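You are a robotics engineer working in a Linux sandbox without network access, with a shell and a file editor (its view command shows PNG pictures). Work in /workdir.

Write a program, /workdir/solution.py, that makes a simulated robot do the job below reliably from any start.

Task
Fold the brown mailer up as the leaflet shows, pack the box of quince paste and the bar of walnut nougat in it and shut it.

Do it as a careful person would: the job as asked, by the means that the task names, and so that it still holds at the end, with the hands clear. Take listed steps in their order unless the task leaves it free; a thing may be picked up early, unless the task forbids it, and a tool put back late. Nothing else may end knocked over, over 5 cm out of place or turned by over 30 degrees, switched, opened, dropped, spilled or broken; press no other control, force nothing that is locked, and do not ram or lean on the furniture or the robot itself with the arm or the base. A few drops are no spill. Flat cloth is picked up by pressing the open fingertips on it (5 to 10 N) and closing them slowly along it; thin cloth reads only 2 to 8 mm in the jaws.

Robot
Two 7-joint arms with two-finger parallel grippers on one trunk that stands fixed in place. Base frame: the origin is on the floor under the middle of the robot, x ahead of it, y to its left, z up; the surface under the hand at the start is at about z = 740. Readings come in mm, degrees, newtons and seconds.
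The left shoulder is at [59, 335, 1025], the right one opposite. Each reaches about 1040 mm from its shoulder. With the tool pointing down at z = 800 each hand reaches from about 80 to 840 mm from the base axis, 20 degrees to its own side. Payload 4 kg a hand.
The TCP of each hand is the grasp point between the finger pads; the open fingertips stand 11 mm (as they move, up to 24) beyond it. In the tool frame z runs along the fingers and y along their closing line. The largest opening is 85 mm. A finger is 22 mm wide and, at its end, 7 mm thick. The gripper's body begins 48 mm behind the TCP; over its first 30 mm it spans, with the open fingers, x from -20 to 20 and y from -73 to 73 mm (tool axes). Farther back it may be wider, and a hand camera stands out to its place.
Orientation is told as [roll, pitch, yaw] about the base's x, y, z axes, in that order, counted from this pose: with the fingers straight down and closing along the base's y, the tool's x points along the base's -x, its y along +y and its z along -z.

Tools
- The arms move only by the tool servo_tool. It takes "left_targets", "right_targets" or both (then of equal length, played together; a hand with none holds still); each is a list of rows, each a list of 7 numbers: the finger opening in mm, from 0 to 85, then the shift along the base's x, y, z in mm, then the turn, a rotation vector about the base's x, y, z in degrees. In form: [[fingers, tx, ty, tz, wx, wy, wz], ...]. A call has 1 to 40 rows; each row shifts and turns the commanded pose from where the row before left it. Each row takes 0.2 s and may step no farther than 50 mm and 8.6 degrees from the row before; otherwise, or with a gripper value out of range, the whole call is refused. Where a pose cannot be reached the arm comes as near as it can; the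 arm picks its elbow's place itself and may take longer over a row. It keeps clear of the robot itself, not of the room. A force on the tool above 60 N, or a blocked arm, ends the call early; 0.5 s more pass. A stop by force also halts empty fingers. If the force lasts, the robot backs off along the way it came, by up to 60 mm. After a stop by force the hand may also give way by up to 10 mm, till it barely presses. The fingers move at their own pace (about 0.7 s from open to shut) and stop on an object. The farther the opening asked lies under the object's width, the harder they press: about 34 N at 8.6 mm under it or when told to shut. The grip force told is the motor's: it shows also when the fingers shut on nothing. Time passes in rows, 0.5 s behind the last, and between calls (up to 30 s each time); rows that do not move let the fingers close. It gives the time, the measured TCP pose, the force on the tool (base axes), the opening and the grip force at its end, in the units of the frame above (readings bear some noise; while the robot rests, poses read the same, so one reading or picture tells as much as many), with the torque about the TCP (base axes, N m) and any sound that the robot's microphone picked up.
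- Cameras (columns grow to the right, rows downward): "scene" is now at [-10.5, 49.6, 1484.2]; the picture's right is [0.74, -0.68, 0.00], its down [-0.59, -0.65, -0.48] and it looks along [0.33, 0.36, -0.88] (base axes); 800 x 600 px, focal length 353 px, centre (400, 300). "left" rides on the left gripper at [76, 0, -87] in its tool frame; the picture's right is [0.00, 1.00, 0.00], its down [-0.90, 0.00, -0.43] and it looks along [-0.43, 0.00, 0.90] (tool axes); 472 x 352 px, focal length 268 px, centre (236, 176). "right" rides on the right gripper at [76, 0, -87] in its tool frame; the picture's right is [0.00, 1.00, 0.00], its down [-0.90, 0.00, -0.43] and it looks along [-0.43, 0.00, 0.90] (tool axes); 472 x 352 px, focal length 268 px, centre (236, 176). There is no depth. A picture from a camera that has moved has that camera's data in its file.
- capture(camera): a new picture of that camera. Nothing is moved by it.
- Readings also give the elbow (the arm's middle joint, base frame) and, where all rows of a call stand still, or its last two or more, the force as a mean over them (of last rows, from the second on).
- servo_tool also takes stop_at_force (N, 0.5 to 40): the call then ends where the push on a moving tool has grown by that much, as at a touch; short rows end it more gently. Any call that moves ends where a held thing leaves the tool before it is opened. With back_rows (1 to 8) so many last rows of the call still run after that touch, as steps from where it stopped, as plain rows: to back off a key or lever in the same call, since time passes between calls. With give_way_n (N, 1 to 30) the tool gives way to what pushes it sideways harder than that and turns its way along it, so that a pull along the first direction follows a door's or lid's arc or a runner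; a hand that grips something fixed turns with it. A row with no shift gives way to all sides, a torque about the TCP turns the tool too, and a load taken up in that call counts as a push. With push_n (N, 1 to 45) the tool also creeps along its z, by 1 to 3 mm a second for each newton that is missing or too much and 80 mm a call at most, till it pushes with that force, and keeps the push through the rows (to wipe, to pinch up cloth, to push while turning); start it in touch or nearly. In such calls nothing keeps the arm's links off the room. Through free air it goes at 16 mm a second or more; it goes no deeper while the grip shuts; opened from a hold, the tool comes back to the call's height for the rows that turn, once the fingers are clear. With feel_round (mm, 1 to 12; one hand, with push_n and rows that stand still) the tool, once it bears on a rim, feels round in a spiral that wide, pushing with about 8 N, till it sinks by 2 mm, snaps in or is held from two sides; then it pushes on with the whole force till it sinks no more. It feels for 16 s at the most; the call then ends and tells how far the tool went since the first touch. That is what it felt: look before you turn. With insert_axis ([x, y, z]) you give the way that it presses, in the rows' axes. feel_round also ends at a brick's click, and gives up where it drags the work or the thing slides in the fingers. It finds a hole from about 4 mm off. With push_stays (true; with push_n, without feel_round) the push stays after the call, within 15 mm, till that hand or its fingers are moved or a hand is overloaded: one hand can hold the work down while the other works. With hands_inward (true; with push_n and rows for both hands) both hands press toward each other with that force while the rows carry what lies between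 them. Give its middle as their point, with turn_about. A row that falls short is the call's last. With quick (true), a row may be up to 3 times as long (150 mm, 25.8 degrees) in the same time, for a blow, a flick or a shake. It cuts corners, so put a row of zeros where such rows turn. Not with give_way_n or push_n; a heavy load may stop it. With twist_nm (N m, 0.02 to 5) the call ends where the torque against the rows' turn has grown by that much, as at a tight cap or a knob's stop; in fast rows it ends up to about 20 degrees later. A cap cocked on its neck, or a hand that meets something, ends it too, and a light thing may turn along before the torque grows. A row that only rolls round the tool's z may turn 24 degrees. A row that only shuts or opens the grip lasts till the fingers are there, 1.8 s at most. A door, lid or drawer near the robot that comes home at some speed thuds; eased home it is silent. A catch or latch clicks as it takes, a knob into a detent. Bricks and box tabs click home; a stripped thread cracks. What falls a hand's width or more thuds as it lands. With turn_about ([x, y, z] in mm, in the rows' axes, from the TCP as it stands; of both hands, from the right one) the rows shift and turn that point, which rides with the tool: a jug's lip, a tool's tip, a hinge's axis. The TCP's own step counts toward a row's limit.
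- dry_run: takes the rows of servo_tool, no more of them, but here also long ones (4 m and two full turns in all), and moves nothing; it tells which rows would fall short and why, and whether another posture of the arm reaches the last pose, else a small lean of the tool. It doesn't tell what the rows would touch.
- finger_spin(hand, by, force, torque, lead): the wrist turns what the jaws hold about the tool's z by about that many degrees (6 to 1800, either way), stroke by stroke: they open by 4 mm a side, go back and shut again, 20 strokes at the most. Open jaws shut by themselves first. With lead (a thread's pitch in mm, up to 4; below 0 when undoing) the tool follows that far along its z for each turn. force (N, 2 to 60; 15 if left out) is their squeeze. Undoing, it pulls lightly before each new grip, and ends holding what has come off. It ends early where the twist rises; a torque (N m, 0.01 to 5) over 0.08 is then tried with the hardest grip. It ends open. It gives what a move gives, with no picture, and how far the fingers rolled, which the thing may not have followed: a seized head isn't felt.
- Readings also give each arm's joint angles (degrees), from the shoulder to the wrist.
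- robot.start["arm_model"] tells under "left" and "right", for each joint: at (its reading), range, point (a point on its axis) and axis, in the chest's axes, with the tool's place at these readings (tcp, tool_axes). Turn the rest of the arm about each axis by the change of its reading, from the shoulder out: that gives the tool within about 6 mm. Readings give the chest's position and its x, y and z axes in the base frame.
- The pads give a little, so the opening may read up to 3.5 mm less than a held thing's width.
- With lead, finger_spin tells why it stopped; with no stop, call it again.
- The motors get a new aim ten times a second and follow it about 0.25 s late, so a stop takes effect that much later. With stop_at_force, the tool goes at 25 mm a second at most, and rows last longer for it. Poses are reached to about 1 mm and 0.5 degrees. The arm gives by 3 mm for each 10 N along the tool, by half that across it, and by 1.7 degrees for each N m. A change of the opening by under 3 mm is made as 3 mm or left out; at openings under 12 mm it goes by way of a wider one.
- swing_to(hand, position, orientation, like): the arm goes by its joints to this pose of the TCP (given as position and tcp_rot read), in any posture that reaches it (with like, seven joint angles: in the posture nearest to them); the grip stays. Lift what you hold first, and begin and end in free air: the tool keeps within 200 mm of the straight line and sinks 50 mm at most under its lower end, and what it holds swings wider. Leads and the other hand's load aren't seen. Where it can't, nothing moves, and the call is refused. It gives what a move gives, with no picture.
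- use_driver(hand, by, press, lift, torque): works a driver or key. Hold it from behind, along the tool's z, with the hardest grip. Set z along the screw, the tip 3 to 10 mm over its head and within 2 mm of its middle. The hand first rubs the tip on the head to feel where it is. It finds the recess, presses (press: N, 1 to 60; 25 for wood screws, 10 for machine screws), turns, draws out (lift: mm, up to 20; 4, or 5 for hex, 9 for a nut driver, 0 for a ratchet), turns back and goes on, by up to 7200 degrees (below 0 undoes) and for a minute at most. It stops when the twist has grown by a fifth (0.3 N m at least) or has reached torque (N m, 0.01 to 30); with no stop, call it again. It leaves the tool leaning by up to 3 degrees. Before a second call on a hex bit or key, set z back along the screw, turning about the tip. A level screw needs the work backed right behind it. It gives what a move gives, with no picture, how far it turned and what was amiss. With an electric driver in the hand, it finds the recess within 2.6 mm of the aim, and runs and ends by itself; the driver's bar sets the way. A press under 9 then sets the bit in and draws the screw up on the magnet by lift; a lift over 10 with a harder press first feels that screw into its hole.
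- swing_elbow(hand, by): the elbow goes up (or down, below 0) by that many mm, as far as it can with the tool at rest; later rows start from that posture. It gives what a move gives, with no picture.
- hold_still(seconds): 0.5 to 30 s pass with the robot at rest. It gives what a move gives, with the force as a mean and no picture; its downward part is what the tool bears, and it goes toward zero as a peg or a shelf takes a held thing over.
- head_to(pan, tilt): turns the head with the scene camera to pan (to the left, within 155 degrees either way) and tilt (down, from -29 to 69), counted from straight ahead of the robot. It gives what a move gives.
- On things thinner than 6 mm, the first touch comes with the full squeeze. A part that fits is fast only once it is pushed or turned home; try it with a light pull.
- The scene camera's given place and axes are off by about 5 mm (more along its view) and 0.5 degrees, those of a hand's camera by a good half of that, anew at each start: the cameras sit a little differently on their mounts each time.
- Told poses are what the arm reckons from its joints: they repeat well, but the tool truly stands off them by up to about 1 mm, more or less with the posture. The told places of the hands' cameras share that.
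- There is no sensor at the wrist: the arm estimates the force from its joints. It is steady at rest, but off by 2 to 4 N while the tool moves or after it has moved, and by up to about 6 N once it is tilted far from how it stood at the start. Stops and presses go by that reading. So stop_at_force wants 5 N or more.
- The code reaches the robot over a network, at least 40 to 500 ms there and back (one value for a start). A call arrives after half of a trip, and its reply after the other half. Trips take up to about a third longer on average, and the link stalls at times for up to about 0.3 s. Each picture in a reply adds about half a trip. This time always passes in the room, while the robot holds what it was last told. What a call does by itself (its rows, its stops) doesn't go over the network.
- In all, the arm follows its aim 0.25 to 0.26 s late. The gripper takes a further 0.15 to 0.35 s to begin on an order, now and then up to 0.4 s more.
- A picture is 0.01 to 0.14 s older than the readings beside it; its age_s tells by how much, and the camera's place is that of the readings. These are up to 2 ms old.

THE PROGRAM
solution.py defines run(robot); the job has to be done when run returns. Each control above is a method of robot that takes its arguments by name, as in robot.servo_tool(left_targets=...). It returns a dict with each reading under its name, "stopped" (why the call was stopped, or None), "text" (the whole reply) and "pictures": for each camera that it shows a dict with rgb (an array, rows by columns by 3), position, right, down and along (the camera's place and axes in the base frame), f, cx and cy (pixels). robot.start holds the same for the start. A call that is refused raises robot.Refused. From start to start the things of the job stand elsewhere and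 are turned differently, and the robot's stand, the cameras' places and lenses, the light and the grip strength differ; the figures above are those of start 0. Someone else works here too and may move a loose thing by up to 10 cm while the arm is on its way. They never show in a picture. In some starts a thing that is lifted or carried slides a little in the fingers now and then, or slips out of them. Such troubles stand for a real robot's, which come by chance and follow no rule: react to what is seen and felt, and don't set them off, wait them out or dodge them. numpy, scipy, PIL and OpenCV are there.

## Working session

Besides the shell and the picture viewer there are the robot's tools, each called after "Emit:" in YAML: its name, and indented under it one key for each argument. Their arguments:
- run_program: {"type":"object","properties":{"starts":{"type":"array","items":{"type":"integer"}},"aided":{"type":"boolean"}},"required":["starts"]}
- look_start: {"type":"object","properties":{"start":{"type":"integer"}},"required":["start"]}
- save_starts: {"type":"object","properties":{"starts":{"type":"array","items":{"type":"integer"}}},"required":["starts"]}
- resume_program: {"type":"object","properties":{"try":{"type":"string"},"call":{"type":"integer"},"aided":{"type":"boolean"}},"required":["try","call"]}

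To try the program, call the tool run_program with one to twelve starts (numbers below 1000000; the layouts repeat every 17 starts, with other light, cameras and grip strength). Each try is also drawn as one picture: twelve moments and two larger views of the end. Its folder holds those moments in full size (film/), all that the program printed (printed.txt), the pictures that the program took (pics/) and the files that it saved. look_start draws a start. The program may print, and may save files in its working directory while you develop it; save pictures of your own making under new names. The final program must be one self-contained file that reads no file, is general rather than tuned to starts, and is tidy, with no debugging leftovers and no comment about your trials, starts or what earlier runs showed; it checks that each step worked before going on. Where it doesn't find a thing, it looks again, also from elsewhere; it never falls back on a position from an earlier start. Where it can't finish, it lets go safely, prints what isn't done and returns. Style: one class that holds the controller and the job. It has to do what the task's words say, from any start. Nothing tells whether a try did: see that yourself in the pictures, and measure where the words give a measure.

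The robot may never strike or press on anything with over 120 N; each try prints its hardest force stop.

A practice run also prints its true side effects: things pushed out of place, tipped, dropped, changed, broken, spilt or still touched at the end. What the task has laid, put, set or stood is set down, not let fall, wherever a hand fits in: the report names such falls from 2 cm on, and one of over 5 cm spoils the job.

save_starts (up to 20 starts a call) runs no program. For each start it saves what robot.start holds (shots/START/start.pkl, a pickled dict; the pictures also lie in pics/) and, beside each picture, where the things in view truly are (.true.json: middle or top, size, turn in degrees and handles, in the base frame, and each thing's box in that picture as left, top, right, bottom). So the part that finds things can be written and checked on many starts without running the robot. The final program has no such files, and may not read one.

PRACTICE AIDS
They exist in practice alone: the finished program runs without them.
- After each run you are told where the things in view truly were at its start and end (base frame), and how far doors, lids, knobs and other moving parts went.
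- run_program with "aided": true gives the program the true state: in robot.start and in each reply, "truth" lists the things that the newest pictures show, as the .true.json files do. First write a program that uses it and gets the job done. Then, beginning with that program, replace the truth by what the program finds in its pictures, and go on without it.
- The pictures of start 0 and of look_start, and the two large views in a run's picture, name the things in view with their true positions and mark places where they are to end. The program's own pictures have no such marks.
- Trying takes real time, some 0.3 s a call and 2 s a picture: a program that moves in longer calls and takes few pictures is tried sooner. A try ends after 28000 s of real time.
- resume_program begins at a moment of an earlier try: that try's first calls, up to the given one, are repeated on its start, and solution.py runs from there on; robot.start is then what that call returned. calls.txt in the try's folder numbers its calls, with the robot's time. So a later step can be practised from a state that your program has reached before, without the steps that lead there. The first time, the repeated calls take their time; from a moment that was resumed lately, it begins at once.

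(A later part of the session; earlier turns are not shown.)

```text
truly, at the start (base frame, mm): brown mailer middle [519.0, 579.0, 741.0], turned -136.0 degrees; box of quince paste middle [590.0, 233.0, 753.0], turned -72.0 degrees; brown mailer inside top [522.0, 576.0, 743.0], turned -136.0 degrees; bar of walnut nougat middle [641.0, 120.0, 753.0], turned -61.0 degrees; brown mailer back wall middle [581.0, 514.0, 741.0], turned to -0.0 degrees (shut 90.0, open 0.0); brown mailer right outer wall middle [428.0, 492.0, 741.0], turned to -0.0 degrees (shut 90.0, open 0.0); brown mailer front wall middle [458.0, 643.0, 741.0], turned to 0.0 degrees (shut 90.0, open 0.0); brown mailer right back ear middle [496.0, 436.0, 741.0], turned to 0.0 degrees (shut 90.0, open 0.0); brown mailer right wall top middle [402.0, 467.0, 741.0], turned to 0.0 degrees (shut 90.0, open 0.0); brown mailer right front ear middle [375.0, 563.0, 741.0], turned to -0.0 degrees (shut 90.0, open 0.0); brown mailer right inner wall middle [376.0, 443.0, 741.0], turned to 0.0 degrees (shut 90.0, open 0.0); brown mailer left outer wall middle [610.0, 665.0, 741.0], turned to -0.0 degrees (shut 90.0, open 0.0); brown mailer lid middle [641.0, 451.0, 741.0], turned to -0.0 degrees (shut 90.0, open 0.0); brown mailer left back ear middle [663.0, 594.0, 741.0], turned to 0.0 degrees (shut 90.0, open 0.0); brown mailer right lid wing middle [564.0, 377.0, 741.0], turned to 0.0 degrees (shut 90.0, open 0.0); brown mailer left front ear middle [542.0, 721.0, 741.0], turned to -0.0 degrees (shut 90.0, open 0.0)
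truly, at the end (base frame, mm): walnut sweets tray middle [617.0, 172.0, 746.0], turned -156.0 degrees; brown mailer right wall top middle [497.0, 383.0, 807.0], turned to 89.7 degrees (shut 90.0, open 0.0); brown mailer right outer wall middle [497.0, 380.0, 774.0], turned to 89.6 degrees (shut 90.0, open 0.0); brown mailer right lid wing middle [498.0, 393.0, 781.0], turned to 92.2 degrees (shut 90.0, open 0.0); brown mailer lid middle [495.0, 474.0, 805.0], turned to 91.1 degrees (shut 90.0, open 0.0); brown mailer back wall middle [551.0, 475.0, 774.0], turned to 90.8 degrees (shut 90.0, open 0.0); brown mailer front wall middle [438.0, 472.0, 774.0], turned to 89.5 degrees (shut 90.0, open 0.0)
truly, parts that move: brown mailer back wall turns from 90 (shut) to 0 (open) degrees: -0 at the start, -0 to 141.3 on the way, 90.8 at the end; brown mailer right outer wall turns from 90 (shut) to 0 (open) degrees: -0 at the start, -0 to 98.6 on the way, 89.6 at the end; brown mailer front wall turns from 90 (shut) to 0 (open) degrees: 0 at the start, 0 to 148.3 on the way, 89.5 at the end; brown mailer right back ear turns from 90 (shut) to 0 (open) degrees: 0 at the start, -12.5 to 149 on the way, 89.5 at the end; brown mailer right wall top turns from 90 (shut) to 0 (open) degrees: 0 at the start, 0 to 94.4 on the way, 89.7 at the end; brown mailer right front ear turns from 90 (shut) to 0 (open) degrees: -0 at the start, -29.9 to 161.2 on the way, 89.5 at the end; brown mailer right inner wall turns from 90 (shut) to 0 (open) degrees: 0 at the start, 0 to 109.5 on the way, 89.6 at the end; brown mailer left outer wall turns from 90 (shut) to 0 (open) degrees: -0 at the start, -0 to 90.5 on the way, 89.6 at the end
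The mailer is folded up, packed and shut.

start 412: the program ran to its end; ended at 1239 s after 433 calls; force stops 0; side effects: none; picture: runs/115_start412/film.png
truly, at the start (base frame, mm): brown mailer middle [404.0, 585.0, 741.0], turned -81.0 degrees; box of quince paste middle [480.0, 243.0, 753.0], turned -135.0 degrees; brown mailer inside top [408.0, 585.0, 743.0], turned -81.0 degrees; bar of walnut nougat middle [402.0, 147.0, 753.0], turned -124.0 degrees; walnut sweets tray middle [437.0, 190.0, 746.0], turned 141.0 degrees; brown mailer right outer wall middle [424.0, 460.0, 741.0], turned to -0.0 degrees (shut 90.0, open 0.0); brown mailer right back ear middle [509.0, 485.0, 741.0], turned to 0.0 degrees (shut 90.0, open 0.0); brown mailer right wall top middle [430.0, 425.0, 741.0], turned to 0.0 degrees (shut 90.0, open 0.0); brown mailer back wall middle [492.0, 599.0, 741.0], turned to -0.0 degrees (shut 90.0, open 0.0); brown mailer right front ear middle [336.0, 457.0, 741.0], turned to -0.0 degrees (shut 90.0, open 0.0); brown mailer right inner wall middle [435.0, 390.0, 741.0], turned to 0.0 degrees (shut 90.0, open 0.0); brown mailer front wall middle [317.0, 571.0, 741.0], turned to 0.0 degrees (shut 90.0, open 0.0); brown mailer right lid wing middle [595.0, 508.0, 741.0], turned to 0.0 degrees (shut 90.0, open 0.0); brown mailer lid middle [578.0, 613.0, 741.0], turned to -0.0 degrees (shut 90.0, open 0.0); brown mailer left outer wall middle [384.0, 709.0, 741.0], turned to -0.0 degrees (shut 90.0, open 0.0); brown mailer left back ear middle [472.0, 712.0, 741.0], turned to 0.0 degrees (shut 90.0, open 0.0)
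truly, at the end (base frame, mm): walnut sweets tray middle [438.0, 192.0, 746.0], turned 141.0 degrees; brown mailer right wall top middle [499.0, 401.0, 807.0], turned to 88.2 degrees (shut 90.0, open 0.0); brown mailer right outer wall middle [499.0, 398.0, 774.0], turned to 89.6 degrees (shut 90.0, open 0.0); brown mailer right lid wing middle [500.0, 410.0, 781.0], turned to 92.0 degrees (shut 90.0, open 0.0); brown mailer lid middle [498.0, 492.0, 805.0], turned to 90.7 degrees (shut 90.0, open 0.0); brown mailer front wall middle [440.0, 490.0, 774.0], turned to 89.4 degrees (shut 90.0, open 0.0); brown mailer back wall middle [553.0, 493.0, 774.0], turned to 90.8 degrees (shut 90.0, open 0.0); brown mailer left wall top middle [495.0, 582.0, 806.0], turned to 91.2 degrees (shut 90.0, open 0.0)
truly, parts that move: brown mailer right outer wall turns from 90 (shut) to 0 (open) degrees: -0 at the start, -0 to 98.3 on the way, 89.6 at the end; brown mailer right back ear turns from 90 (shut) to 0 (open) degrees: 0 at the start, -18.5 to 153 on the way, 89.5 at the end; brown mailer right wall top turns from 90 (shut) to 0 (open) degrees: 0 at the start, 0 to 93.9 on the way, 88.2 at the end; brown mailer back wall turns from 90 (shut) to 0 (open) degrees: -0 at the start, -0 to 144 on the way, 90.8 at the end; brown mailer right front ear turns from 90 (shut) to 0 (open) degrees: -0 at the start, -36.5 to 157.7 on the way, 89.5 at the end; brown mailer right inner wall turns from 90 (shut) to 0 (open) degrees: 0 at the start, 0 to 122.6 on the way, 91.2 at the end; brown mailer front wall turns from 90 (shut) to 0 (open) degrees: 0 at the start, 0 to 150 on the way, 89.4 at the end; brown mailer right lid wing turns from 90 (shut) to 0 (open) degrees: 0 at the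 start, -0.2 to 172 on the way, 92 at the end
The mailer is folded up, packed and shut.

start 413: the program ran to its end; ended at 1264 s after 442 calls; force stops 0; side effects: none; picture: runs/115_start413/film.png
truly, at the start (base frame, mm): brown mailer middle [368.0, 281.0, 741.0], turned -101.0 degrees; box of quince paste middle [404.0, -133.0, 753.0], turned -89.0 degrees; brown mailer inside top [372.0, 280.0, 743.0], turned -101.0 degrees; bar of walnut nougat middle [418.0, -256.0, 753.0], turned -78.0 degrees; brown mailer left back ear middle [476.0, 378.0, 741.0], turned to 0.0 degrees (shut 90.0, open 0.0); brown mailer left lid wing middle [562.0, 352.0, 741.0], turned to 0.0 degrees (shut 90.0, open 0.0); brown mailer left outer wall middle [392.0, 405.0, 741.0], turned to -0.0 degrees (shut 90.0, open 0.0); brown mailer back wall middle [456.0, 264.0, 741.0], turned to -0.0 degrees (shut 90.0, open 0.0); brown mailer left wall top middle [399.0, 440.0, 741.0], turned to 0.0 degrees (shut 90.0, open 0.0); brown mailer lid middle [541.0, 248.0, 741.0], turned to -0.0 degrees (shut 90.0, open 0.0); brown mailer left inner wall middle [406.0, 475.0, 741.0], turned to 0.0 degrees (shut 90.0, open 0.0); brown mailer tuck flap middle [624.0, 232.0, 741.0], turned to -0.0 degrees (shut 90.0, open 0.0); walnut sweets tray middle [412.0, -200.0, 746.0], turned -173.0 degrees; brown mailer left front ear middle [304.0, 411.0, 741.0], turned to -0.0 degrees (shut 90.0, open 0.0); brown mailer right lid wing middle [522.0, 144.0, 741.0], turned to 0.0 degrees (shut 90.0, open 0.0); brown mailer right back ear middle [432.0, 152.0, 741.0], turned to 0.0 degrees (shut 90.0, open 0.0)
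truly, at the end (base frame, mm): walnut sweets tray middle [413.0, -204.0, 746.0], turned -174.0 degrees; brown mailer right wall top middle [504.0, 152.0, 807.0], turned to 90.2 degrees (shut 90.0, open 0.0); brown mailer right outer wall middle [504.0, 148.0, 774.0], turned to 89.6 degrees (shut 90.0, open 0.0)
truly, parts that move: brown mailer left back ear turns from 90 (shut) to 0 (open) degrees: 0 at the start, -15.7 to 171.7 on the way, 89.8 at the end; brown mailer left lid wing turns from 90 (shut) to 0 (open) degrees: 0 at the start, -5.3 to 172 on the way, 93.7 at the end; brown mailer left outer wall turns from 90 (shut) to 0 (open) degrees: -0 at the start, -0 to 90.5 on the way, 89.6 at the end; brown mailer back wall turns from 90 (shut) to 0 (open) degrees: -0 at the start, -0 to 143.1 on the way, 91.1 at the end; brown mailer left wall top turns from 90 (shut) to 0 (open) degrees: 0 at the start, 0 to 98.4 on the way, 92.9 at the end; brown mailer lid turns from 90 (shut) to 0 (open) degrees: -0 at the start, -53.6 to 91.3 on the way, 91.3 at the end; brown mailer left inner wall turns from 90 (shut) to 0 (open) degrees: 0 at the start, 0 to 108.6 on the way, 86.5 at the end; brown mailer tuck flap turns from 90 (shut) to 0 (open) degrees: -0 at the start, -2.6 to 116.9 on the way, 88.3 at the end
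A try to pack the box of quince paste broke off: it is no longer in the jaws
The mailer is folded up, packed and shut.

start 414: the program ran to its end; ended at 1307 s after 455 calls; force stops 0; side effects: none; picture: runs/115_start414/film.png
truly, at the start (base frame, mm): brown mailer middle [498.0, 579.0, 741.0], turned -61.0 degrees; box of quince paste middle [417.0, 257.0, 753.0], turned -15.0 degrees; brown mailer inside top [502.0, 581.0, 743.0], turned -61.0 degrees; bar of walnut nougat middle [540.0, 239.0, 753.0], turned -4.0 degrees; brown mailer front wall middle [421.0, 535.0, 741.0], turned to 0.0 degrees (shut 90.0, open 0.0); brown mailer right front ear middle [478.0, 435.0, 741.0], turned to -0.0 degrees (shut 90.0, open 0.0); brown mailer right outer wall middle [560.0, 469.0, 741.0], turned to -0.0 degrees (shut 90.0, open 0.0); brown mailer right wall top middle [578.0, 437.0, 741.0], turned to 0.0 degrees (shut 90.0, open 0.0); brown mailer right inner wall middle [595.0, 407.0, 741.0], turned to 0.0 degrees (shut 90.0, open 0.0); brown mailer left front ear middle [366.0, 636.0, 741.0], turned to -0.0 degrees (shut 90.0, open 0.0); brown mailer back wall middle [576.0, 622.0, 741.0], turned to -0.0 degrees (shut 90.0, open 0.0); walnut sweets tray middle [485.0, 247.0, 746.0], turned -99.0 degrees; brown mailer right back ear middle [631.0, 521.0, 741.0], turned to 0.0 degrees (shut 90.0, open 0.0); brown mailer left outer wall middle [437.0, 688.0, 741.0], turned to -0.0 degrees (shut 90.0, open 0.0); brown mailer left wall top middle [419.0, 720.0, 741.0], turned to 0.0 degrees (shut 90.0, open 0.0); brown mailer left back ear middle [518.0, 722.0, 741.0], turned to 0.0 degrees (shut 90.0, open 0.0)
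truly, at the end (base frame, mm): brown mailer right wall top middle [498.0, 411.0, 807.0], turned to 87.2 degrees (shut 90.0, open 0.0); walnut sweets tray middle [481.0, 250.0, 746.0], turned -99.0 degrees; brown mailer right outer wall middle [498.0, 408.0, 774.0], turned to 89.6 degrees (shut 90.0, open 0.0); brown mailer right lid wing middle [499.0, 420.0, 781.0], turned to 91.8 degrees (shut 90.0, open 0.0); brown mailer lid middle [496.0, 502.0, 805.0], turned to 90.8 degrees (shut 90.0, open 0.0); brown mailer front wall middle [438.0, 500.0, 774.0], turned to 89.5 degrees (shut 90.0, open 0.0); brown mailer back wall middle [551.0, 503.0, 774.0], turned to 90.8 degrees (shut 90.0, open 0.0); brown mailer left wall top middle [493.0, 592.0, 806.0], turned to 91.1 degrees (shut 90.0, open 0.0); brown mailer left inner wall middle [493.0, 588.0, 774.0], turned to 88.3 degrees (shut 90.0, open 0.0)
truly, parts that move: brown mailer front wall turns from 90 (shut) to 0 (open) degrees: 0 at the start, 0 to 149.4 on the way, 89.5 at the end; brown mailer right front ear turns from 90 (shut) to 0 (open) degrees: -0 at the start, -34.2 to 161.9 on the way, 89.5 at the end; brown mailer right outer wall turns from 90 (shut) to 0 (open) degrees: -0 at the start, -0 to 97.7 on the way, 89.6 at the end; brown mailer right wall top turns from 90 (shut) to 0 (open) degrees: 0 at the start, 0 to 92.1 on the way, 87.2 at the end; brown mailer right inner wall turns from 90 (shut) to 0 (open) degrees: 0 at the start, 0 to 126.8 on the way, 92.1 at the end; brown mailer left front ear turns from 90 (shut) to 0 (open) degrees: -0 at the start, -34.2 to 172 on the way, 89.5 at the end; brown mailer back wall turns from 90 (shut) to 0 (open) degrees: -0 at the start, -0 to 143.7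 on the way, 90.8 at the end; brown mailer right back ear turns from 90 (shut) to 0 (open) degrees: 0 at the start, -17.6 to 149.6 on the way, 89.5 at the end
The mailer is folded up, packed and shut.

start 415: the program ran to its end; ended at 1235 s after 447 calls; force stops 0; side effects: none; picture: runs/115_start415/film.png
truly, at the start (base frame, mm): brown mailer middle [412.0, 690.0, 741.0], turned -69.0 degrees; box of quince paste middle [399.0, 272.0, 753.0], turned -27.0 degrees; brown mailer inside top [416.0, 691.0, 743.0], turned -69.0 degrees; bar of walnut nougat middle [515.0, 228.0, 753.0], turned -16.0 degrees; brown mailer right outer wall middle [457.0, 572.0, 741.0], turned to -0.0 degrees (shut 90.0, open 0.0); brown mailer right wall top middle [470.0, 539.0, 741.0], turned to 0.0 degrees (shut 90.0, open 0.0); brown mailer right back ear middle [535.0, 614.0, 741.0], turned to 0.0 degrees (shut 90.0, open 0.0); brown mailer right inner wall middle [482.0, 506.0, 741.0], turned to 0.0 degrees (shut 90.0, open 0.0); brown mailer right front ear middle [371.0, 551.0, 741.0], turned to -0.0 degrees (shut 90.0, open 0.0); brown mailer right lid wing middle [615.0, 654.0, 741.0], turned to 0.0 degrees (shut 90.0, open 0.0); brown mailer back wall middle [495.0, 722.0, 741.0], turned to -0.0 degrees (shut 90.0, open 0.0); brown mailer front wall middle [329.0, 658.0, 741.0], turned to 0.0 degrees (shut 90.0, open 0.0); brown mailer lid middle [577.0, 753.0, 741.0], turned to -0.0 degrees (shut 90.0, open 0.0); brown mailer left back ear middle [453.0, 829.0, 741.0], turned to 0.0 degrees (shut 90.0, open 0.0); brown mailer tuck flap middle [655.0, 783.0, 741.0], turned to -0.0 degrees (shut 90.0, open 0.0); brown mailer left outer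 wall middle [367.0, 808.0, 741.0], turned to -0.0 degrees (shut 90.0, open 0.0)
truly, at the end (base frame, mm): walnut sweets tray middle [463.0, 248.0, 746.0], turned -111.0 degrees; brown mailer right wall top middle [498.0, 428.0, 807.0], turned to 87.6 degrees (shut 90.0, open 0.0); brown mailer right outer wall middle [498.0, 425.0, 774.0], turned to 89.6 degrees (shut 90.0, open 0.0); brown mailer right lid wing middle [499.0, 436.0, 781.0], turned to 89.2 degrees (shut 90.0, open 0.0); brown mailer lid middle [496.0, 518.0, 805.0], turned to 90.2 degrees (shut 90.0, open 0.0); brown mailer front wall middle [438.0, 517.0, 774.0], turned to 89.5 degrees (shut 90.0, open 0.0); brown mailer back wall middle [551.0, 520.0, 774.0], turned to 90.8 degrees (shut 90.0, open 0.0); brown mailer left wall top middle [492.0, 609.0, 806.0], turned to 91.2 degrees (shut 90.0, open 0.0); brown mailer left inner wall middle [492.0, 605.0, 774.0], turned to 88.1 degrees (shut 90.0, open 0.0)
truly, parts that move: brown mailer right outer wall turns from 90 (shut) to 0 (open) degrees: -0 at the start, -0 to 98 on the way, 89.6 at the end; brown mailer right wall top turns from 90 (shut) to 0 (open) degrees: 0 at the start, 0 to 93.7 on the way, 87.6 at the end; brown mailer right back ear turns from 90 (shut) to 0 (open) degrees: 0 at the start, -13.3 to 153.6 on the way, 89.5 at the end; brown mailer right inner wall turns from 90 (shut) to 0 (open) degrees: 0 at the start, 0 to 127.5 on the way, 91.7 at the end; brown mailer right front ear turns from 90 (shut) to 0 (open) degrees: -0 at the start, -36.7 to 157 on the way, 89.5 at the end; brown mailer right lid wing turns from 90 (shut) to 0 (open) degrees: 0 at the start, -3.9 to 172 on the way, 89.2 at the end; brown mailer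 back wall turns from 90 (shut) to 0 (open) degrees: -0 at the start, -0 to 141.9 on the way, 90.8 at the end; brown mailer front wall turns from 90 (shut) to 0 (open) degrees: 0 at the start, 0 to 150.1 on the way, 89.5 at the end
The mailer is folded up, packed and shut.

start 416: the program ran to its end; ended at 1262 s after 456 calls; force stops 0; side effects: none; picture: runs/115_start416/film.png
truly, at the start (base frame, mm): brown mailer middle [438.0, 686.0, 741.0], turned -93.0 degrees; box of quince paste middle [569.0, 423.0, 753.0], turned -93.0 degrees; brown mailer inside top [442.0, 686.0, 743.0], turned -93.0 degrees; bar of walnut nougat middle [576.0, 299.0, 753.0], turned -82.0 degrees; brown mailer right front ear middle [345.0, 575.0, 741.0], turned to -0.0 degrees (shut 90.0, open 0.0); brown mailer right wall top middle [431.0, 524.0, 741.0], turned to 0.0 degrees (shut 90.0, open 0.0); brown mailer right inner wall middle [429.0, 489.0, 741.0], turned to 0.0 degrees (shut 90.0, open 0.0); brown mailer right outer wall middle [432.0, 560.0, 741.0], turned to -0.0 degrees (shut 90.0, open 0.0); brown mailer right back ear middle [520.0, 567.0, 741.0], turned to 0.0 degrees (shut 90.0, open 0.0); brown mailer front wall middle [350.0, 690.0, 741.0], turned to 0.0 degrees (shut 90.0, open 0.0); brown mailer back wall middle [528.0, 682.0, 741.0], turned to -0.0 degrees (shut 90.0, open 0.0); brown mailer right lid wing middle [610.0, 571.0, 741.0], turned to 0.0 degrees (shut 90.0, open 0.0); walnut sweets tray middle [573.0, 355.0, 746.0], turned -177.0 degrees; brown mailer left front ear middle [356.0, 805.0, 741.0], turned to -0.0 degrees (shut 90.0, open 0.0); brown mailer lid middle [615.0, 677.0, 741.0], turned to -0.0 degrees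 (shut 90.0, open 0.0); brown mailer left outer wall middle [445.0, 812.0, 741.0], turned to -0.0 degrees (shut 90.0, open 0.0)
truly, at the end (base frame, mm): walnut sweets tray middle [570.0, 353.0, 746.0], turned -177.0 degrees; brown mailer right wall top middle [501.0, 551.0, 807.0], turned to 87.0 degrees (shut 90.0, open 0.0); brown mailer right outer wall middle [501.0, 548.0, 774.0], turned to 89.6 degrees (shut 90.0, open 0.0); brown mailer right lid wing middle [502.0, 559.0, 781.0], turned to 89.2 degrees (shut 90.0, open 0.0); brown mailer lid middle [501.0, 641.0, 805.0], turned to 90.2 degrees (shut 90.0, open 0.0); brown mailer back wall middle [556.0, 642.0, 774.0], turned to 90.9 degrees (shut 90.0, open 0.0); mailer leaflet middle [867.0, 532.0, 873.0], turned -94.0 degrees; brown mailer front wall middle [443.0, 641.0, 774.0], turned to 89.4 degrees (shut 90.0, open 0.0); brown mailer left wall top middle [499.0, 731.0, 806.0], turned to 91.5 degrees (shut 90.0, open 0.0)
truly, parts that move: brown mailer right front ear turns from 90 (shut) to 0 (open) degrees: -0 at the start, -35.8 to 159.5 on the way, 89.5 at the end; brown mailer right wall top turns from 90 (shut) to 0 (open) degrees: 0 at the start, 0 to 94.1 on the way, 87 at the end; brown mailer right inner wall turns from 90 (shut) to 0 (open) degrees: 0 at the start, 0 to 123.4 on the way, 92.3 at the end; brown mailer right outer wall turns from 90 (shut) to 0 (open) degrees: -0 at the start, -0 to 98.1 on the way, 89.6 at the end; brown mailer right back ear turns from 90 (shut) to 0 (open) degrees: 0 at the start, -15.2 to 150.1 on the way, 89.5 at the end; brown mailer front wall turns from 90 (shut) to 0 (open) degrees: 0 at the start, 0 to 149.8 on the way, 89.4 at the end; brown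 mailer back wall turns from 90 (shut) to 0 (open) degrees: -0 at the start, -0 to 142.8 on the way, 90.9 at the end; brown mailer right lid wing turns from 90 (shut) to 0 (open) degrees: 0 at the start, -1.5 to 172 on the way, 89.2 at the end
The mailer is folded up, packed and shut.

start 417: the program ran to its end; ended at 1276 s after 450 calls; force stops 0; side effects: none; picture: runs/115_start417/film.png
truly, at the start (base frame, mm): brown mailer middle [444.0, 616.0, 741.0], turned -106.0 degrees; box of quince paste middle [507.0, 265.0, 753.0], turned 169.0 degrees; brown mailer inside top [447.0, 615.0, 743.0], turned -106.0 degrees; bar of walnut nougat middle [383.0, 275.0, 753.0], turned -180.0 degrees; brown mailer back wall middle [529.0, 591.0, 741.0], turned to -0.0 degrees (shut 90.0, open 0.0); brown mailer right back ear middle [496.0, 481.0, 741.0], turned to 0.0 degrees (shut 90.0, open 0.0); brown mailer lid middle [613.0, 567.0, 741.0], turned to -0.0 degrees (shut 90.0, open 0.0); brown mailer right outer wall middle [409.0, 495.0, 741.0], turned to -0.0 degrees (shut 90.0, open 0.0); brown mailer right lid wing middle [584.0, 465.0, 741.0], turned to 0.0 degrees (shut 90.0, open 0.0); brown mailer right wall top middle [399.0, 460.0, 741.0], turned to 0.0 degrees (shut 90.0, open 0.0); brown mailer left back ear middle [560.0, 702.0, 741.0], turned to 0.0 degrees (shut 90.0, open 0.0); brown mailer front wall middle [358.0, 640.0, 741.0], turned to 0.0 degrees (shut 90.0, open 0.0); brown mailer right inner wall middle [389.0, 426.0, 741.0], turned to 0.0 degrees (shut 90.0, open 0.0); brown mailer right front ear middle [328.0, 529.0, 741.0], turned to -0.0 degrees (shut 90.0, open 0.0); brown mailer left lid wing middle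 [643.0, 669.0, 741.0], turned to 0.0 degrees (shut 90.0, open 0.0); brown mailer left outer wall middle [478.0, 737.0, 741.0], turned to -0.0 degrees (shut 90.0, open 0.0)
truly, at the end (base frame, mm): brown mailer right wall top middle [506.0, 423.0, 807.0], turned to 88.5 degrees (shut 90.0, open 0.0); walnut sweets tray middle [438.0, 271.0, 746.0], turned 85.0 degrees; brown mailer right outer wall middle [506.0, 420.0, 774.0], turned to 89.6 degrees (shut 90.0, open 0.0); brown mailer right lid wing middle [507.0, 431.0, 781.0], turned to 89.2 degrees (shut 90.0, open 0.0); brown mailer lid middle [507.0, 513.0, 805.0], turned to 90.2 degrees (shut 90.0, open 0.0); brown mailer tuck flap middle [453.0, 514.0, 775.0], turned to 89.4 degrees (shut 90.0, open 0.0); brown mailer front wall middle [450.0, 514.0, 774.0], turned to 89.4 degrees (shut 90.0, open 0.0); brown mailer back wall middle [563.0, 512.0, 774.0], turned to 90.9 degrees (shut 90.0, open 0.0); brown mailer left wall top middle [508.0, 603.0, 806.0], turned to 91.1 degrees (shut 90.0, open 0.0); brown mailer left inner wall middle [508.0, 599.0, 774.0], turned to 88.3 degrees (shut 90.0, open 0.0)
truly, parts that move: brown mailer back wall turns from 90 (shut) to 0 (open) degrees: -0 at the start, -0 to 143.6 on the way, 90.9 at the end; brown mailer right back ear turns from 90 (shut) to 0 (open) degrees: 0 at the start, -17.6 to 152.1 on the way, 89.5 at the end; brown mailer lid turns from 90 (shut) to 0 (open) degrees: -0 at the start, -53.5 to 91.4 on the way, 90.2 at the end; brown mailer right outer wall turns from 90 (shut) to 0 (open) degrees: -0 at the start, -0 to 98.7 on the way, 89.6 at the end; brown mailer right lid wing turns from 90 (shut) to 0 (open) degrees: 0 at the start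, 0 to 172 on the way, 89.2 at the end; brown mailer right wall top turns from 90 (shut) to 0 (open) degrees: 0 at the start, 0 to 94 on the way, 88.5 at the end; brown mailer left back ear turns from 90 (shut) to 0 (open) degrees: 0 at the start, -17.6 to 170.8 on the way, 89.5 at the end; brown mailer front wall turns from 90 (shut) to 0 (open) degrees: 0 at the start, 0 to 150.1 on the way, 89.4 at the end
The mailer is folded up, packed and shut.

start 418: the program ran to its end; ended at 1287 s after 454 calls; force stops 0; side effects: none; picture: runs/115_start418/film.png
truly, at the start (base frame, mm): brown mailer middle [439.0, 613.0, 741.0], turned -86.0 degrees; box of quince paste middle [382.0, 183.0, 753.0], turned 46.0 degrees; brown mailer inside top [443.0, 613.0, 743.0], turned -86.0 degrees; bar of walnut nougat middle [458.0, 281.0, 753.0], turned 57.0 degrees; walnut sweets tray middle [424.0, 237.0, 746.0], turned -38.0 degrees; brown mailer right wall top middle [452.0, 452.0, 741.0], turned to 0.0 degrees (shut 90.0, open 0.0); brown mailer right outer wall middle [449.0, 487.0, 741.0], turned to -0.0 degrees (shut 90.0, open 0.0); brown mailer right inner wall middle [455.0, 417.0, 741.0], turned to 0.0 degrees (shut 90.0, open 0.0); brown mailer right front ear middle [361.0, 492.0, 741.0], turned to -0.0 degrees (shut 90.0, open 0.0); brown mailer right back ear middle [536.0, 505.0, 741.0], turned to 0.0 degrees (shut 90.0, open 0.0); brown mailer front wall middle [351.0, 606.0, 741.0], turned to 0.0 degrees (shut 90.0, open 0.0); brown mailer back wall middle [528.0, 620.0, 741.0], turned to -0.0 degrees (shut 90.0, open 0.0); brown mailer right lid wing middle [624.0, 521.0, 741.0], turned to 0.0 degrees (shut 90.0, open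 0.0); brown mailer lid middle [615.0, 627.0, 741.0], turned to -0.0 degrees (shut 90.0, open 0.0); brown mailer left front ear middle [343.0, 721.0, 741.0], turned to -0.0 degrees (shut 90.0, open 0.0); brown mailer left outer wall middle [430.0, 739.0, 741.0], turned to -0.0 degrees (shut 90.0, open 0.0)
truly, at the end (base frame, mm): walnut sweets tray middle [426.0, 238.0, 746.0], turned -37.0 degrees; brown mailer right wall top middle [503.0, 449.0, 807.0], turned to 88.9 degrees (shut 90.0, open 0.0); brown mailer right outer wall middle [503.0, 446.0, 774.0], turned to 89.6 degrees (shut 90.0, open 0.0); brown mailer right lid wing middle [504.0, 457.0, 781.0], turned to 89.2 degrees (shut 90.0, open 0.0); brown mailer lid middle [503.0, 540.0, 805.0], turned to 91.0 degrees (shut 90.0, open 0.0); brown mailer front wall middle [446.0, 540.0, 774.0], turned to 89.5 degrees (shut 90.0, open 0.0); brown mailer back wall middle [559.0, 540.0, 774.0], turned to 90.8 degrees (shut 90.0, open 0.0)
truly, parts that move: brown mailer right wall top turns from 90 (shut) to 0 (open) degrees: 0 at the start, 0 to 93.8 on the way, 88.9 at the end; brown mailer right outer wall turns from 90 (shut) to 0 (open) degrees: -0 at the start, -0 to 98.4 on the way, 89.6 at the end; brown mailer right inner wall turns from 90 (shut) to 0 (open) degrees: 0 at the start, 0 to 123.6 on the way, 90.5 at the end; brown mailer right front ear turns from 90 (shut) to 0 (open) degrees: -0 at the start, -34.7 to 160.4 on the way, 89.5 at the end; brown mailer right back ear turns from 90 (shut) to 0 (open) degrees: 0 at the start, -20.5 to 150.7 on the way, 89.5 at the end; brown mailer front wall turns from 90 (shut) to 0 (open) degrees: 0 at the start, 0 to 149.5 on the way, 89.5 at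 the end; brown mailer back wall turns from 90 (shut) to 0 (open) degrees: -0 at the start, -0 to 144.8 on the way, 90.8 at the end; brown mailer right lid wing turns from 90 (shut) to 0 (open) degrees: 0 at the start, -2.8 to 172 on the way, 89.2 at the end
The mailer is folded up, packed and shut.

start 419: the program ran to its end; ended at 1433 s after 448 calls; force stops 0; side effects: none; picture: runs/115_start419/film.png
truly, at the start (base frame, mm): brown mailer middle [404.0, 635.0, 741.0], turned -120.0 degrees; box of quince paste middle [386.0, 152.0, 753.0], turned 49.0 degrees; brown mailer inside top [408.0, 633.0, 743.0], turned -120.0 degrees; bar of walnut nougat middle [457.0, 253.0, 753.0], turned 60.0 degrees; walnut sweets tray middle [425.0, 208.0, 746.0], turned -35.0 degrees; brown mailer right outer wall middle [341.0, 526.0, 741.0], turned to -0.0 degrees (shut 90.0, open 0.0); brown mailer right back ear middle [422.0, 491.0, 741.0], turned to 0.0 degrees (shut 90.0, open 0.0); brown mailer right wall top middle [322.0, 495.0, 741.0], turned to 0.0 degrees (shut 90.0, open 0.0); brown mailer right inner wall middle [305.0, 465.0, 741.0], turned to 0.0 degrees (shut 90.0, open 0.0); brown mailer back wall middle [481.0, 590.0, 741.0], turned to -0.0 degrees (shut 90.0, open 0.0); brown mailer right front ear middle [271.0, 580.0, 741.0], turned to -0.0 degrees (shut 90.0, open 0.0); brown mailer right lid wing middle [503.0, 454.0, 741.0], turned to 0.0 degrees (shut 90.0, open 0.0); brown mailer front wall middle [328.0, 679.0, 741.0], turned to 0.0 degrees (shut 90.0, open 0.0); brown mailer lid middle [557.0, 545.0, 741.0], turned to -0.0 degrees (shut 90.0, open 0.0); brown mailer left back ear middle [538.0, 690.0, 741.0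], turned to 0.0 degrees (shut 90.0, open 0.0); brown mailer left outer wall middle [468.0, 743.0, 741.0], turned to -0.0 degrees (shut 90.0, open 0.0)
truly, at the end (base frame, mm): walnut sweets tray middle [421.0, 212.0, 746.0], turned -35.0 degrees; brown mailer right wall top middle [493.0, 420.0, 807.0], turned to 89.9 degrees (shut 90.0, open 0.0); brown mailer right outer wall middle [493.0, 416.0, 774.0], turned to 89.6 degrees (shut 90.0, open 0.0); brown mailer right lid wing middle [494.0, 429.0, 781.0], turned to 93.8 degrees (shut 90.0, open 0.0); brown mailer lid middle [491.0, 510.0, 805.0], turned to 91.1 degrees (shut 90.0, open 0.0); brown mailer front wall middle [433.0, 508.0, 774.0], turned to 89.4 degrees (shut 90.0, open 0.0); brown mailer back wall middle [546.0, 511.0, 774.0], turned to 91.0 degrees (shut 90.0, open 0.0); brown mailer left wall top middle [488.0, 600.0, 806.0], turned to 92.0 degrees (shut 90.0, open 0.0)
truly, parts that move: brown mailer right outer wall turns from 90 (shut) to 0 (open) degrees: -0 at the start, -0 to 98.4 on the way, 89.6 at the end; brown mailer right back ear turns from 90 (shut) to 0 (open) degrees: 0 at the start, -14.5 to 151.8 on the way, 89.5 at the end; brown mailer right wall top turns from 90 (shut) to 0 (open) degrees: 0 at the start, 0 to 93.9 on the way, 89.9 at the end; brown mailer right inner wall turns from 90 (shut) to 0 (open) degrees: 0 at the start, 0 to 126.7 on the way, 89.5 at the end; brown mailer back wall turns from 90 (shut) to 0 (open) degrees: -0 at the start, -0 to 142.3 on the way, 91 at the end; brown mailer right front ear turns from 90 (shut) to 0 (open) degrees: -0 at the start, -32.2 to 161 on the way, 89.5 at the end; brown mailer right lid wing turns from 90 (shut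) to 0 (open) degrees: 0 at the start, -3 to 172 on the way, 93.8 at the end; brown mailer front wall turns from 90 (shut) to 0 (open) degrees: 0 at the start, 0 to 148.9 on the way, 89.4 at the end
The mailer is folded up, packed and shut.
```

View /workdir/runs/115_start413/film.png

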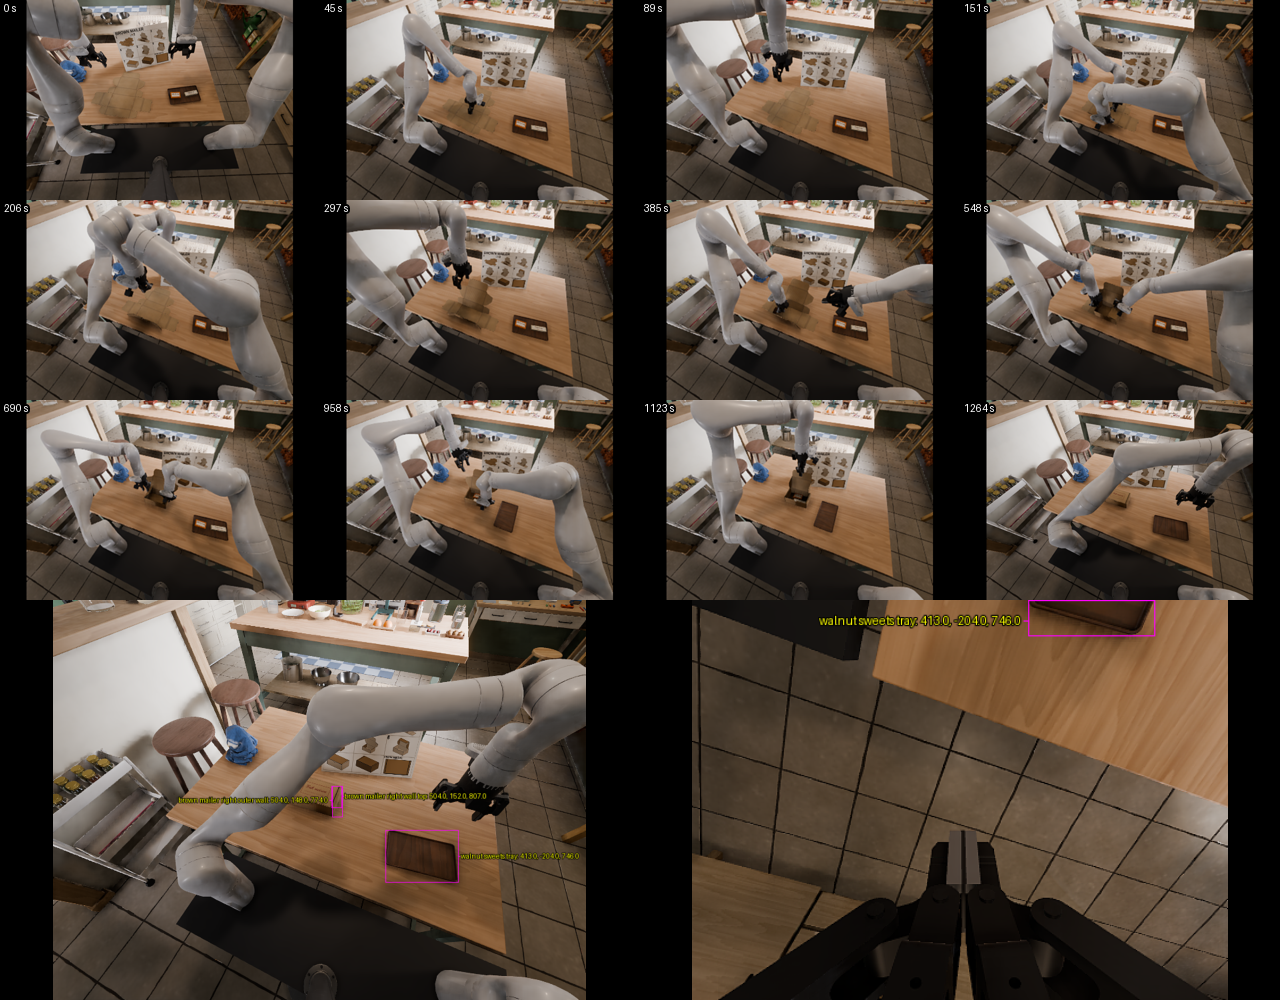

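```bash
cd /workdir; ls runs/115_start413 runs/115_start413/film; ls runs/115_start413/pics | grep png | tr '\n' ' '; echo; ls runs/115_start408/pics | grep png | tr '\n' ' '; sed -n 255,330p runs/115_start413/calls.txt | cut -c1-160
```

```text
runs/115_start413:
calls.txt
film
film.png
pics
printed.txt
solution.py

runs/115_start413/film:
00_0s.png
01_45s.png
02_89s.png
03_151s.png
04_206s.png
05_297s.png
06_385s.png
07_548s.png
08_690s.png
09_958s.png
10_1123s.png
11_1264s.png
000_left.png 000_right.png 000_scene.png 010_scene.png 012_left.png 015_left.png 027_left.png 039_left.png 041_left.png 045_left.png 050_left.png 078_left.png 123_left.png 147_left.png 171_left.png 233_left.png 294_left.png 298_left.png 308_left.png 310_left.png 312_left.png 316_left.png 328_left.png 331_left.png 333_left.png 335_left.png 347_left.png 350_left.png 353_left.png 367_left.png 402_left.png 434_left.png 449_left.png 476_left.png 479_left.png 489_left.png 
000_left.png 000_right.png 000_scene.png 010_scene.png 012_left.png 015_left.png 019_left.png 028_left.png 039_left.png 050_left.png 062_left.png 064_left.png 068_left.png 073_left.png 100_left.png 141_left.png 165_left.png 189_left.png 253_left.png 314_left.png 317_left.png 328_left.png 330_left.png 332_left.png 335_left.png 349_left.png 352_left.png 354_left.png 367_left.png 402_left.png 434_left.png 450_left.png 476_left.png 484_left.png 487_left.png 494_left.png 255 775.7 s swing_to
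256 776.9 s servo_tool
257 777.1 s capture
258 786.6 s swing_to
259 788.7 s servo_tool
260 790.8 s servo_tool
261 792.8 s servo_tool
262 797.9 s servo_tool
263 799.7 s servo_tool
264 802.0 s servo_tool
265 807.0 s swing_to
266 808.6 s servo_tool
267 808.8 s capture
268 810.5 s servo_tool
269 810.8 s capture
270 812.5 s servo_tool
271 812.7 s capture
272 818.2 s swing_to
273 819.9 s servo_tool
274 820.1 s capture
275 821.4 s servo_tool
276 825.0 s servo_tool
277 826.7 s servo_tool
278 827.8 s servo_tool
279 830.9 s servo_tool
280 832.6 s servo_tool
281 834.6 s servo_tool
282 835.5 s servo_tool
283 836.5 s servo_tool
284 838.0 s servo_tool
285 840.5 s servo_tool
286 840.7 s capture
287 850.9 s swing_to
288 852.0 s servo_tool
289 852.2 s capture
290 854.7 s servo_tool
291 854.9 s capture
292 857.1 s servo_tool
293 857.5 s capture
294 859.2 s servo_tool
295 862.7 s servo_tool
296 864.5 s servo_tool
297 865.6 s servo_tool
298 870.1 s servo_tool
299 873.2 s servo_tool
300 877.0 s servo_tool
301 878.7 s servo_tool
302 880.6 s servo_tool
303 883.4 s servo_tool
304 883.7 s capture
305 893.4 s swing_to
306 894.6 s servo_tool
307 894.8 s capture
308 901.1 s swing_to
309 903.0 s servo_tool
310 903.2 s capture
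311 904.5 s servo_tool
312 908.3 s servo_tool
313 909.8 s servo_tool
314 910.9 s servo_tool
315 915.0 s servo_tool
316 918.7 s servo_tool
317 923.1 s servo_tool
318 924.8 s servo_tool
319 926.7 s servo_tool
320 928.5 s servo_tool
321 933.6 s swing_to
322 934.7 s servo_tool
323 934.9 s capture
324 941.1 s servo_tool
325 948.7 s swing_to
326 950.7 s servo_tool
327 952.2 s servo_tool
328 953.9 s servo_tool
329 955.7 s servo_tool
330 958.4 s servo_tool
```

```bash
cd /workdir && cat ends.py; cat > z1.py <<'P'
import sys,glob,os
from PIL import Image, ImageDraw
def mont(fs,cols,out,w=354,h=264):
    im=Image.new('RGB',(cols*w,-(-len(fs)//cols)*h))
    for i,f in enumerate(fs):
        p=Image.open(f).convert('RGB').resize((w,h)); ImageDraw.Draw(p).text((3,3),f.split('/')[1]+' '+os.path.basename(f)[:3],fill=(0,0,255)); im.paste(p,(i%cols*w,i//cols*h))
    im.save(out)
if __name__=='__main__':
    a,b=[],[]
    for d in sorted(glob.glob(f'runs/{sys.argv[1]}_*')):
        fs=sorted(glob.glob(d+'/pics/*_left.png')); n=[int(os.path.basename(f)[:3]) for f in fs]
        # the check after packing is followed by the two wing checks, each > 28 calls on
        k=max(i for i in range(len(n)-2) if n[i+1]-n[i]>28 and n[i+2]-n[i+1]>28)
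        a.append(fs[k+3]); b.append(fs[k+4])
    mont(a,4,'pics/a.png'); mont(b,4,'pics/b.png')
P
python z1.py 115; python -c "
from z1 import mont
mont([f'runs/115_start413/pics/{n}_left.png' for n in (312,316,328,331,335,347,353,367)],4,'pics/c.png')"
```

```text
import sys,glob,re
from PIL import Image, ImageDraw
runs=[r for p in sys.argv[1:] for r in sorted(glob.glob(f'runs/{p}*'))]
W,H=354,264
out=Image.new('RGB',(W*4,H*((len(runs)+1)//2)))
import json,numpy as np
for i,r in enumerate(runs):
    fs=sorted(glob.glob(r+'/pics/*_left.png'))
    # last view with yaw -270 (tuck flap check) and the one after (lid check)
    k=[j for j,f in enumerate(fs) if (lambda d: d.get('right',d.get('camera',{}) and [0,0,0]))(json.load(open(f[:-3]+'json')))[0]<-0.8]
    j=k[-1]
    for c,f in enumerate(fs[j:j+2]):
        im=Image.open(f).convert('RGB').crop((59,30,413,294)); ImageDraw.Draw(im).text((4,4),r[5:]+' '+f[-12:-9],fill=(0,0,255))
        out.paste(im,((i%2*2+c)*W,i//2*H))
out.save('pics/a.png')
```

View /workdir/pics/c.png

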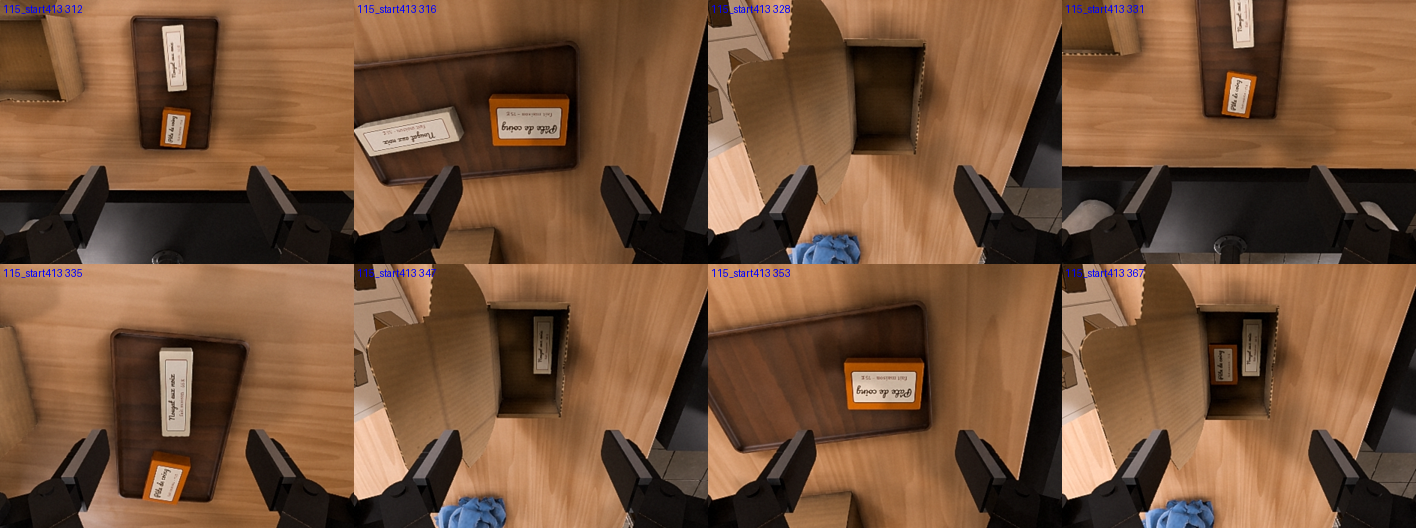

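View /workdir/pics/a.png

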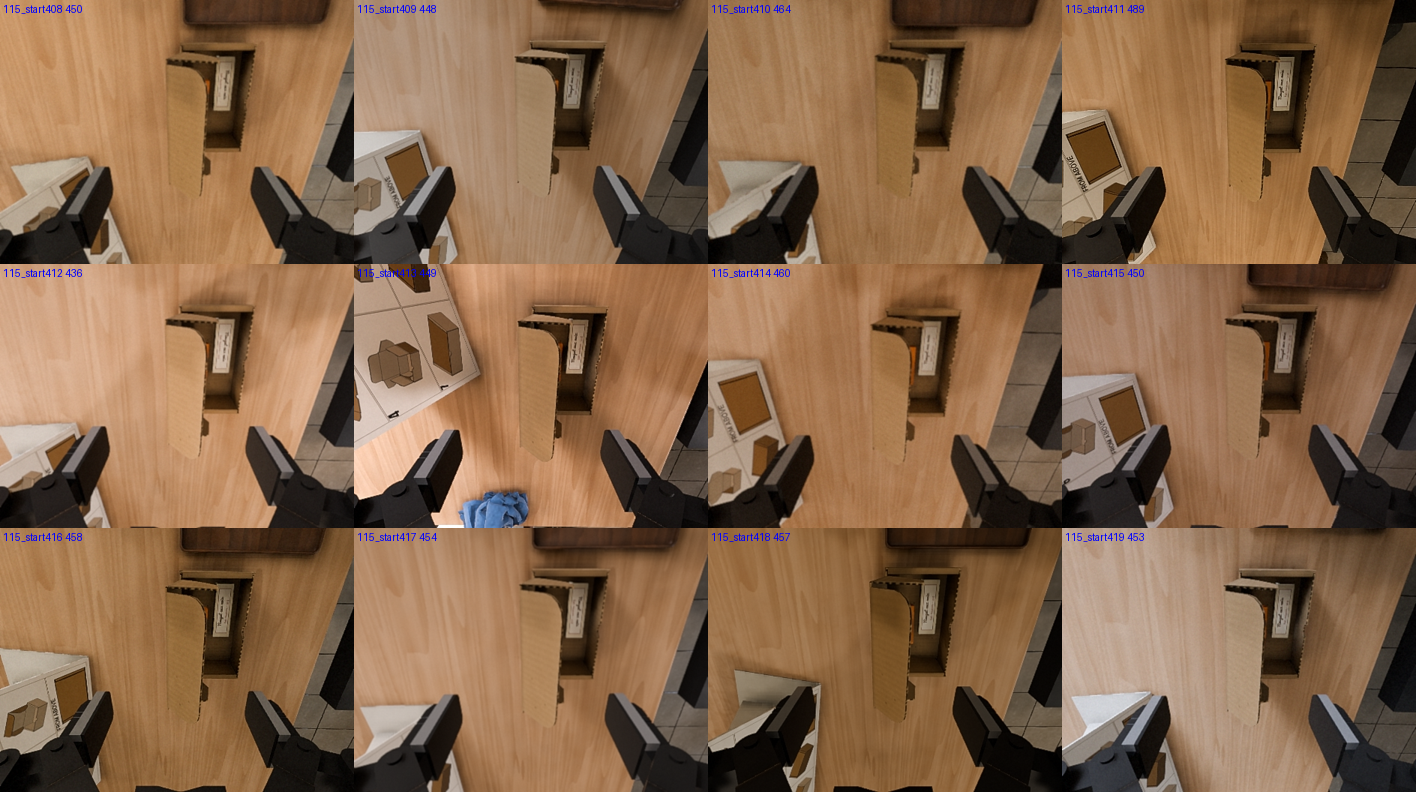

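View /workdir/pics/b.png

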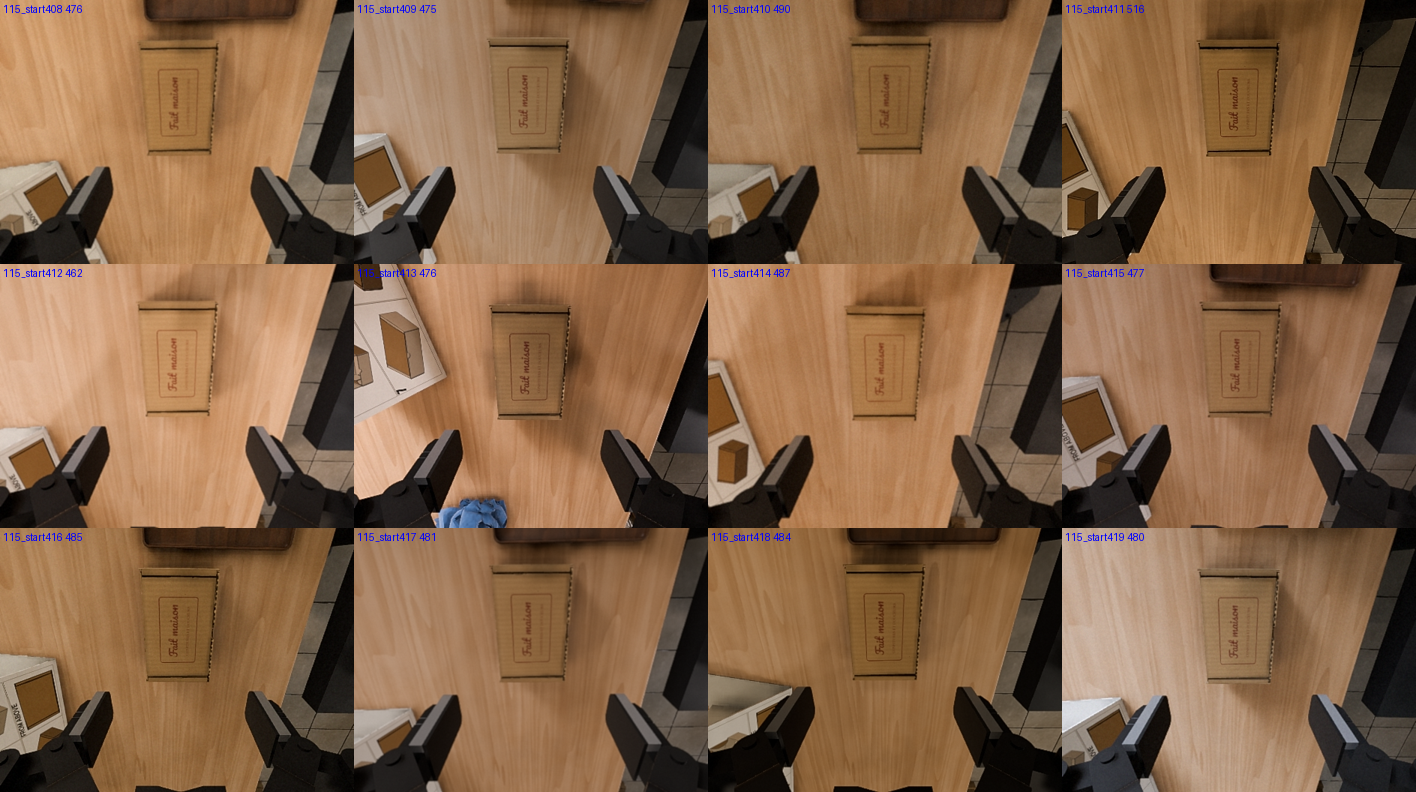

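```bash
cd /workdir && sed -i 's/a.append(fs\[k+3\])/a.append(fs[k])/' z1.py && python z1.py 115
```

```text
(no output)
```

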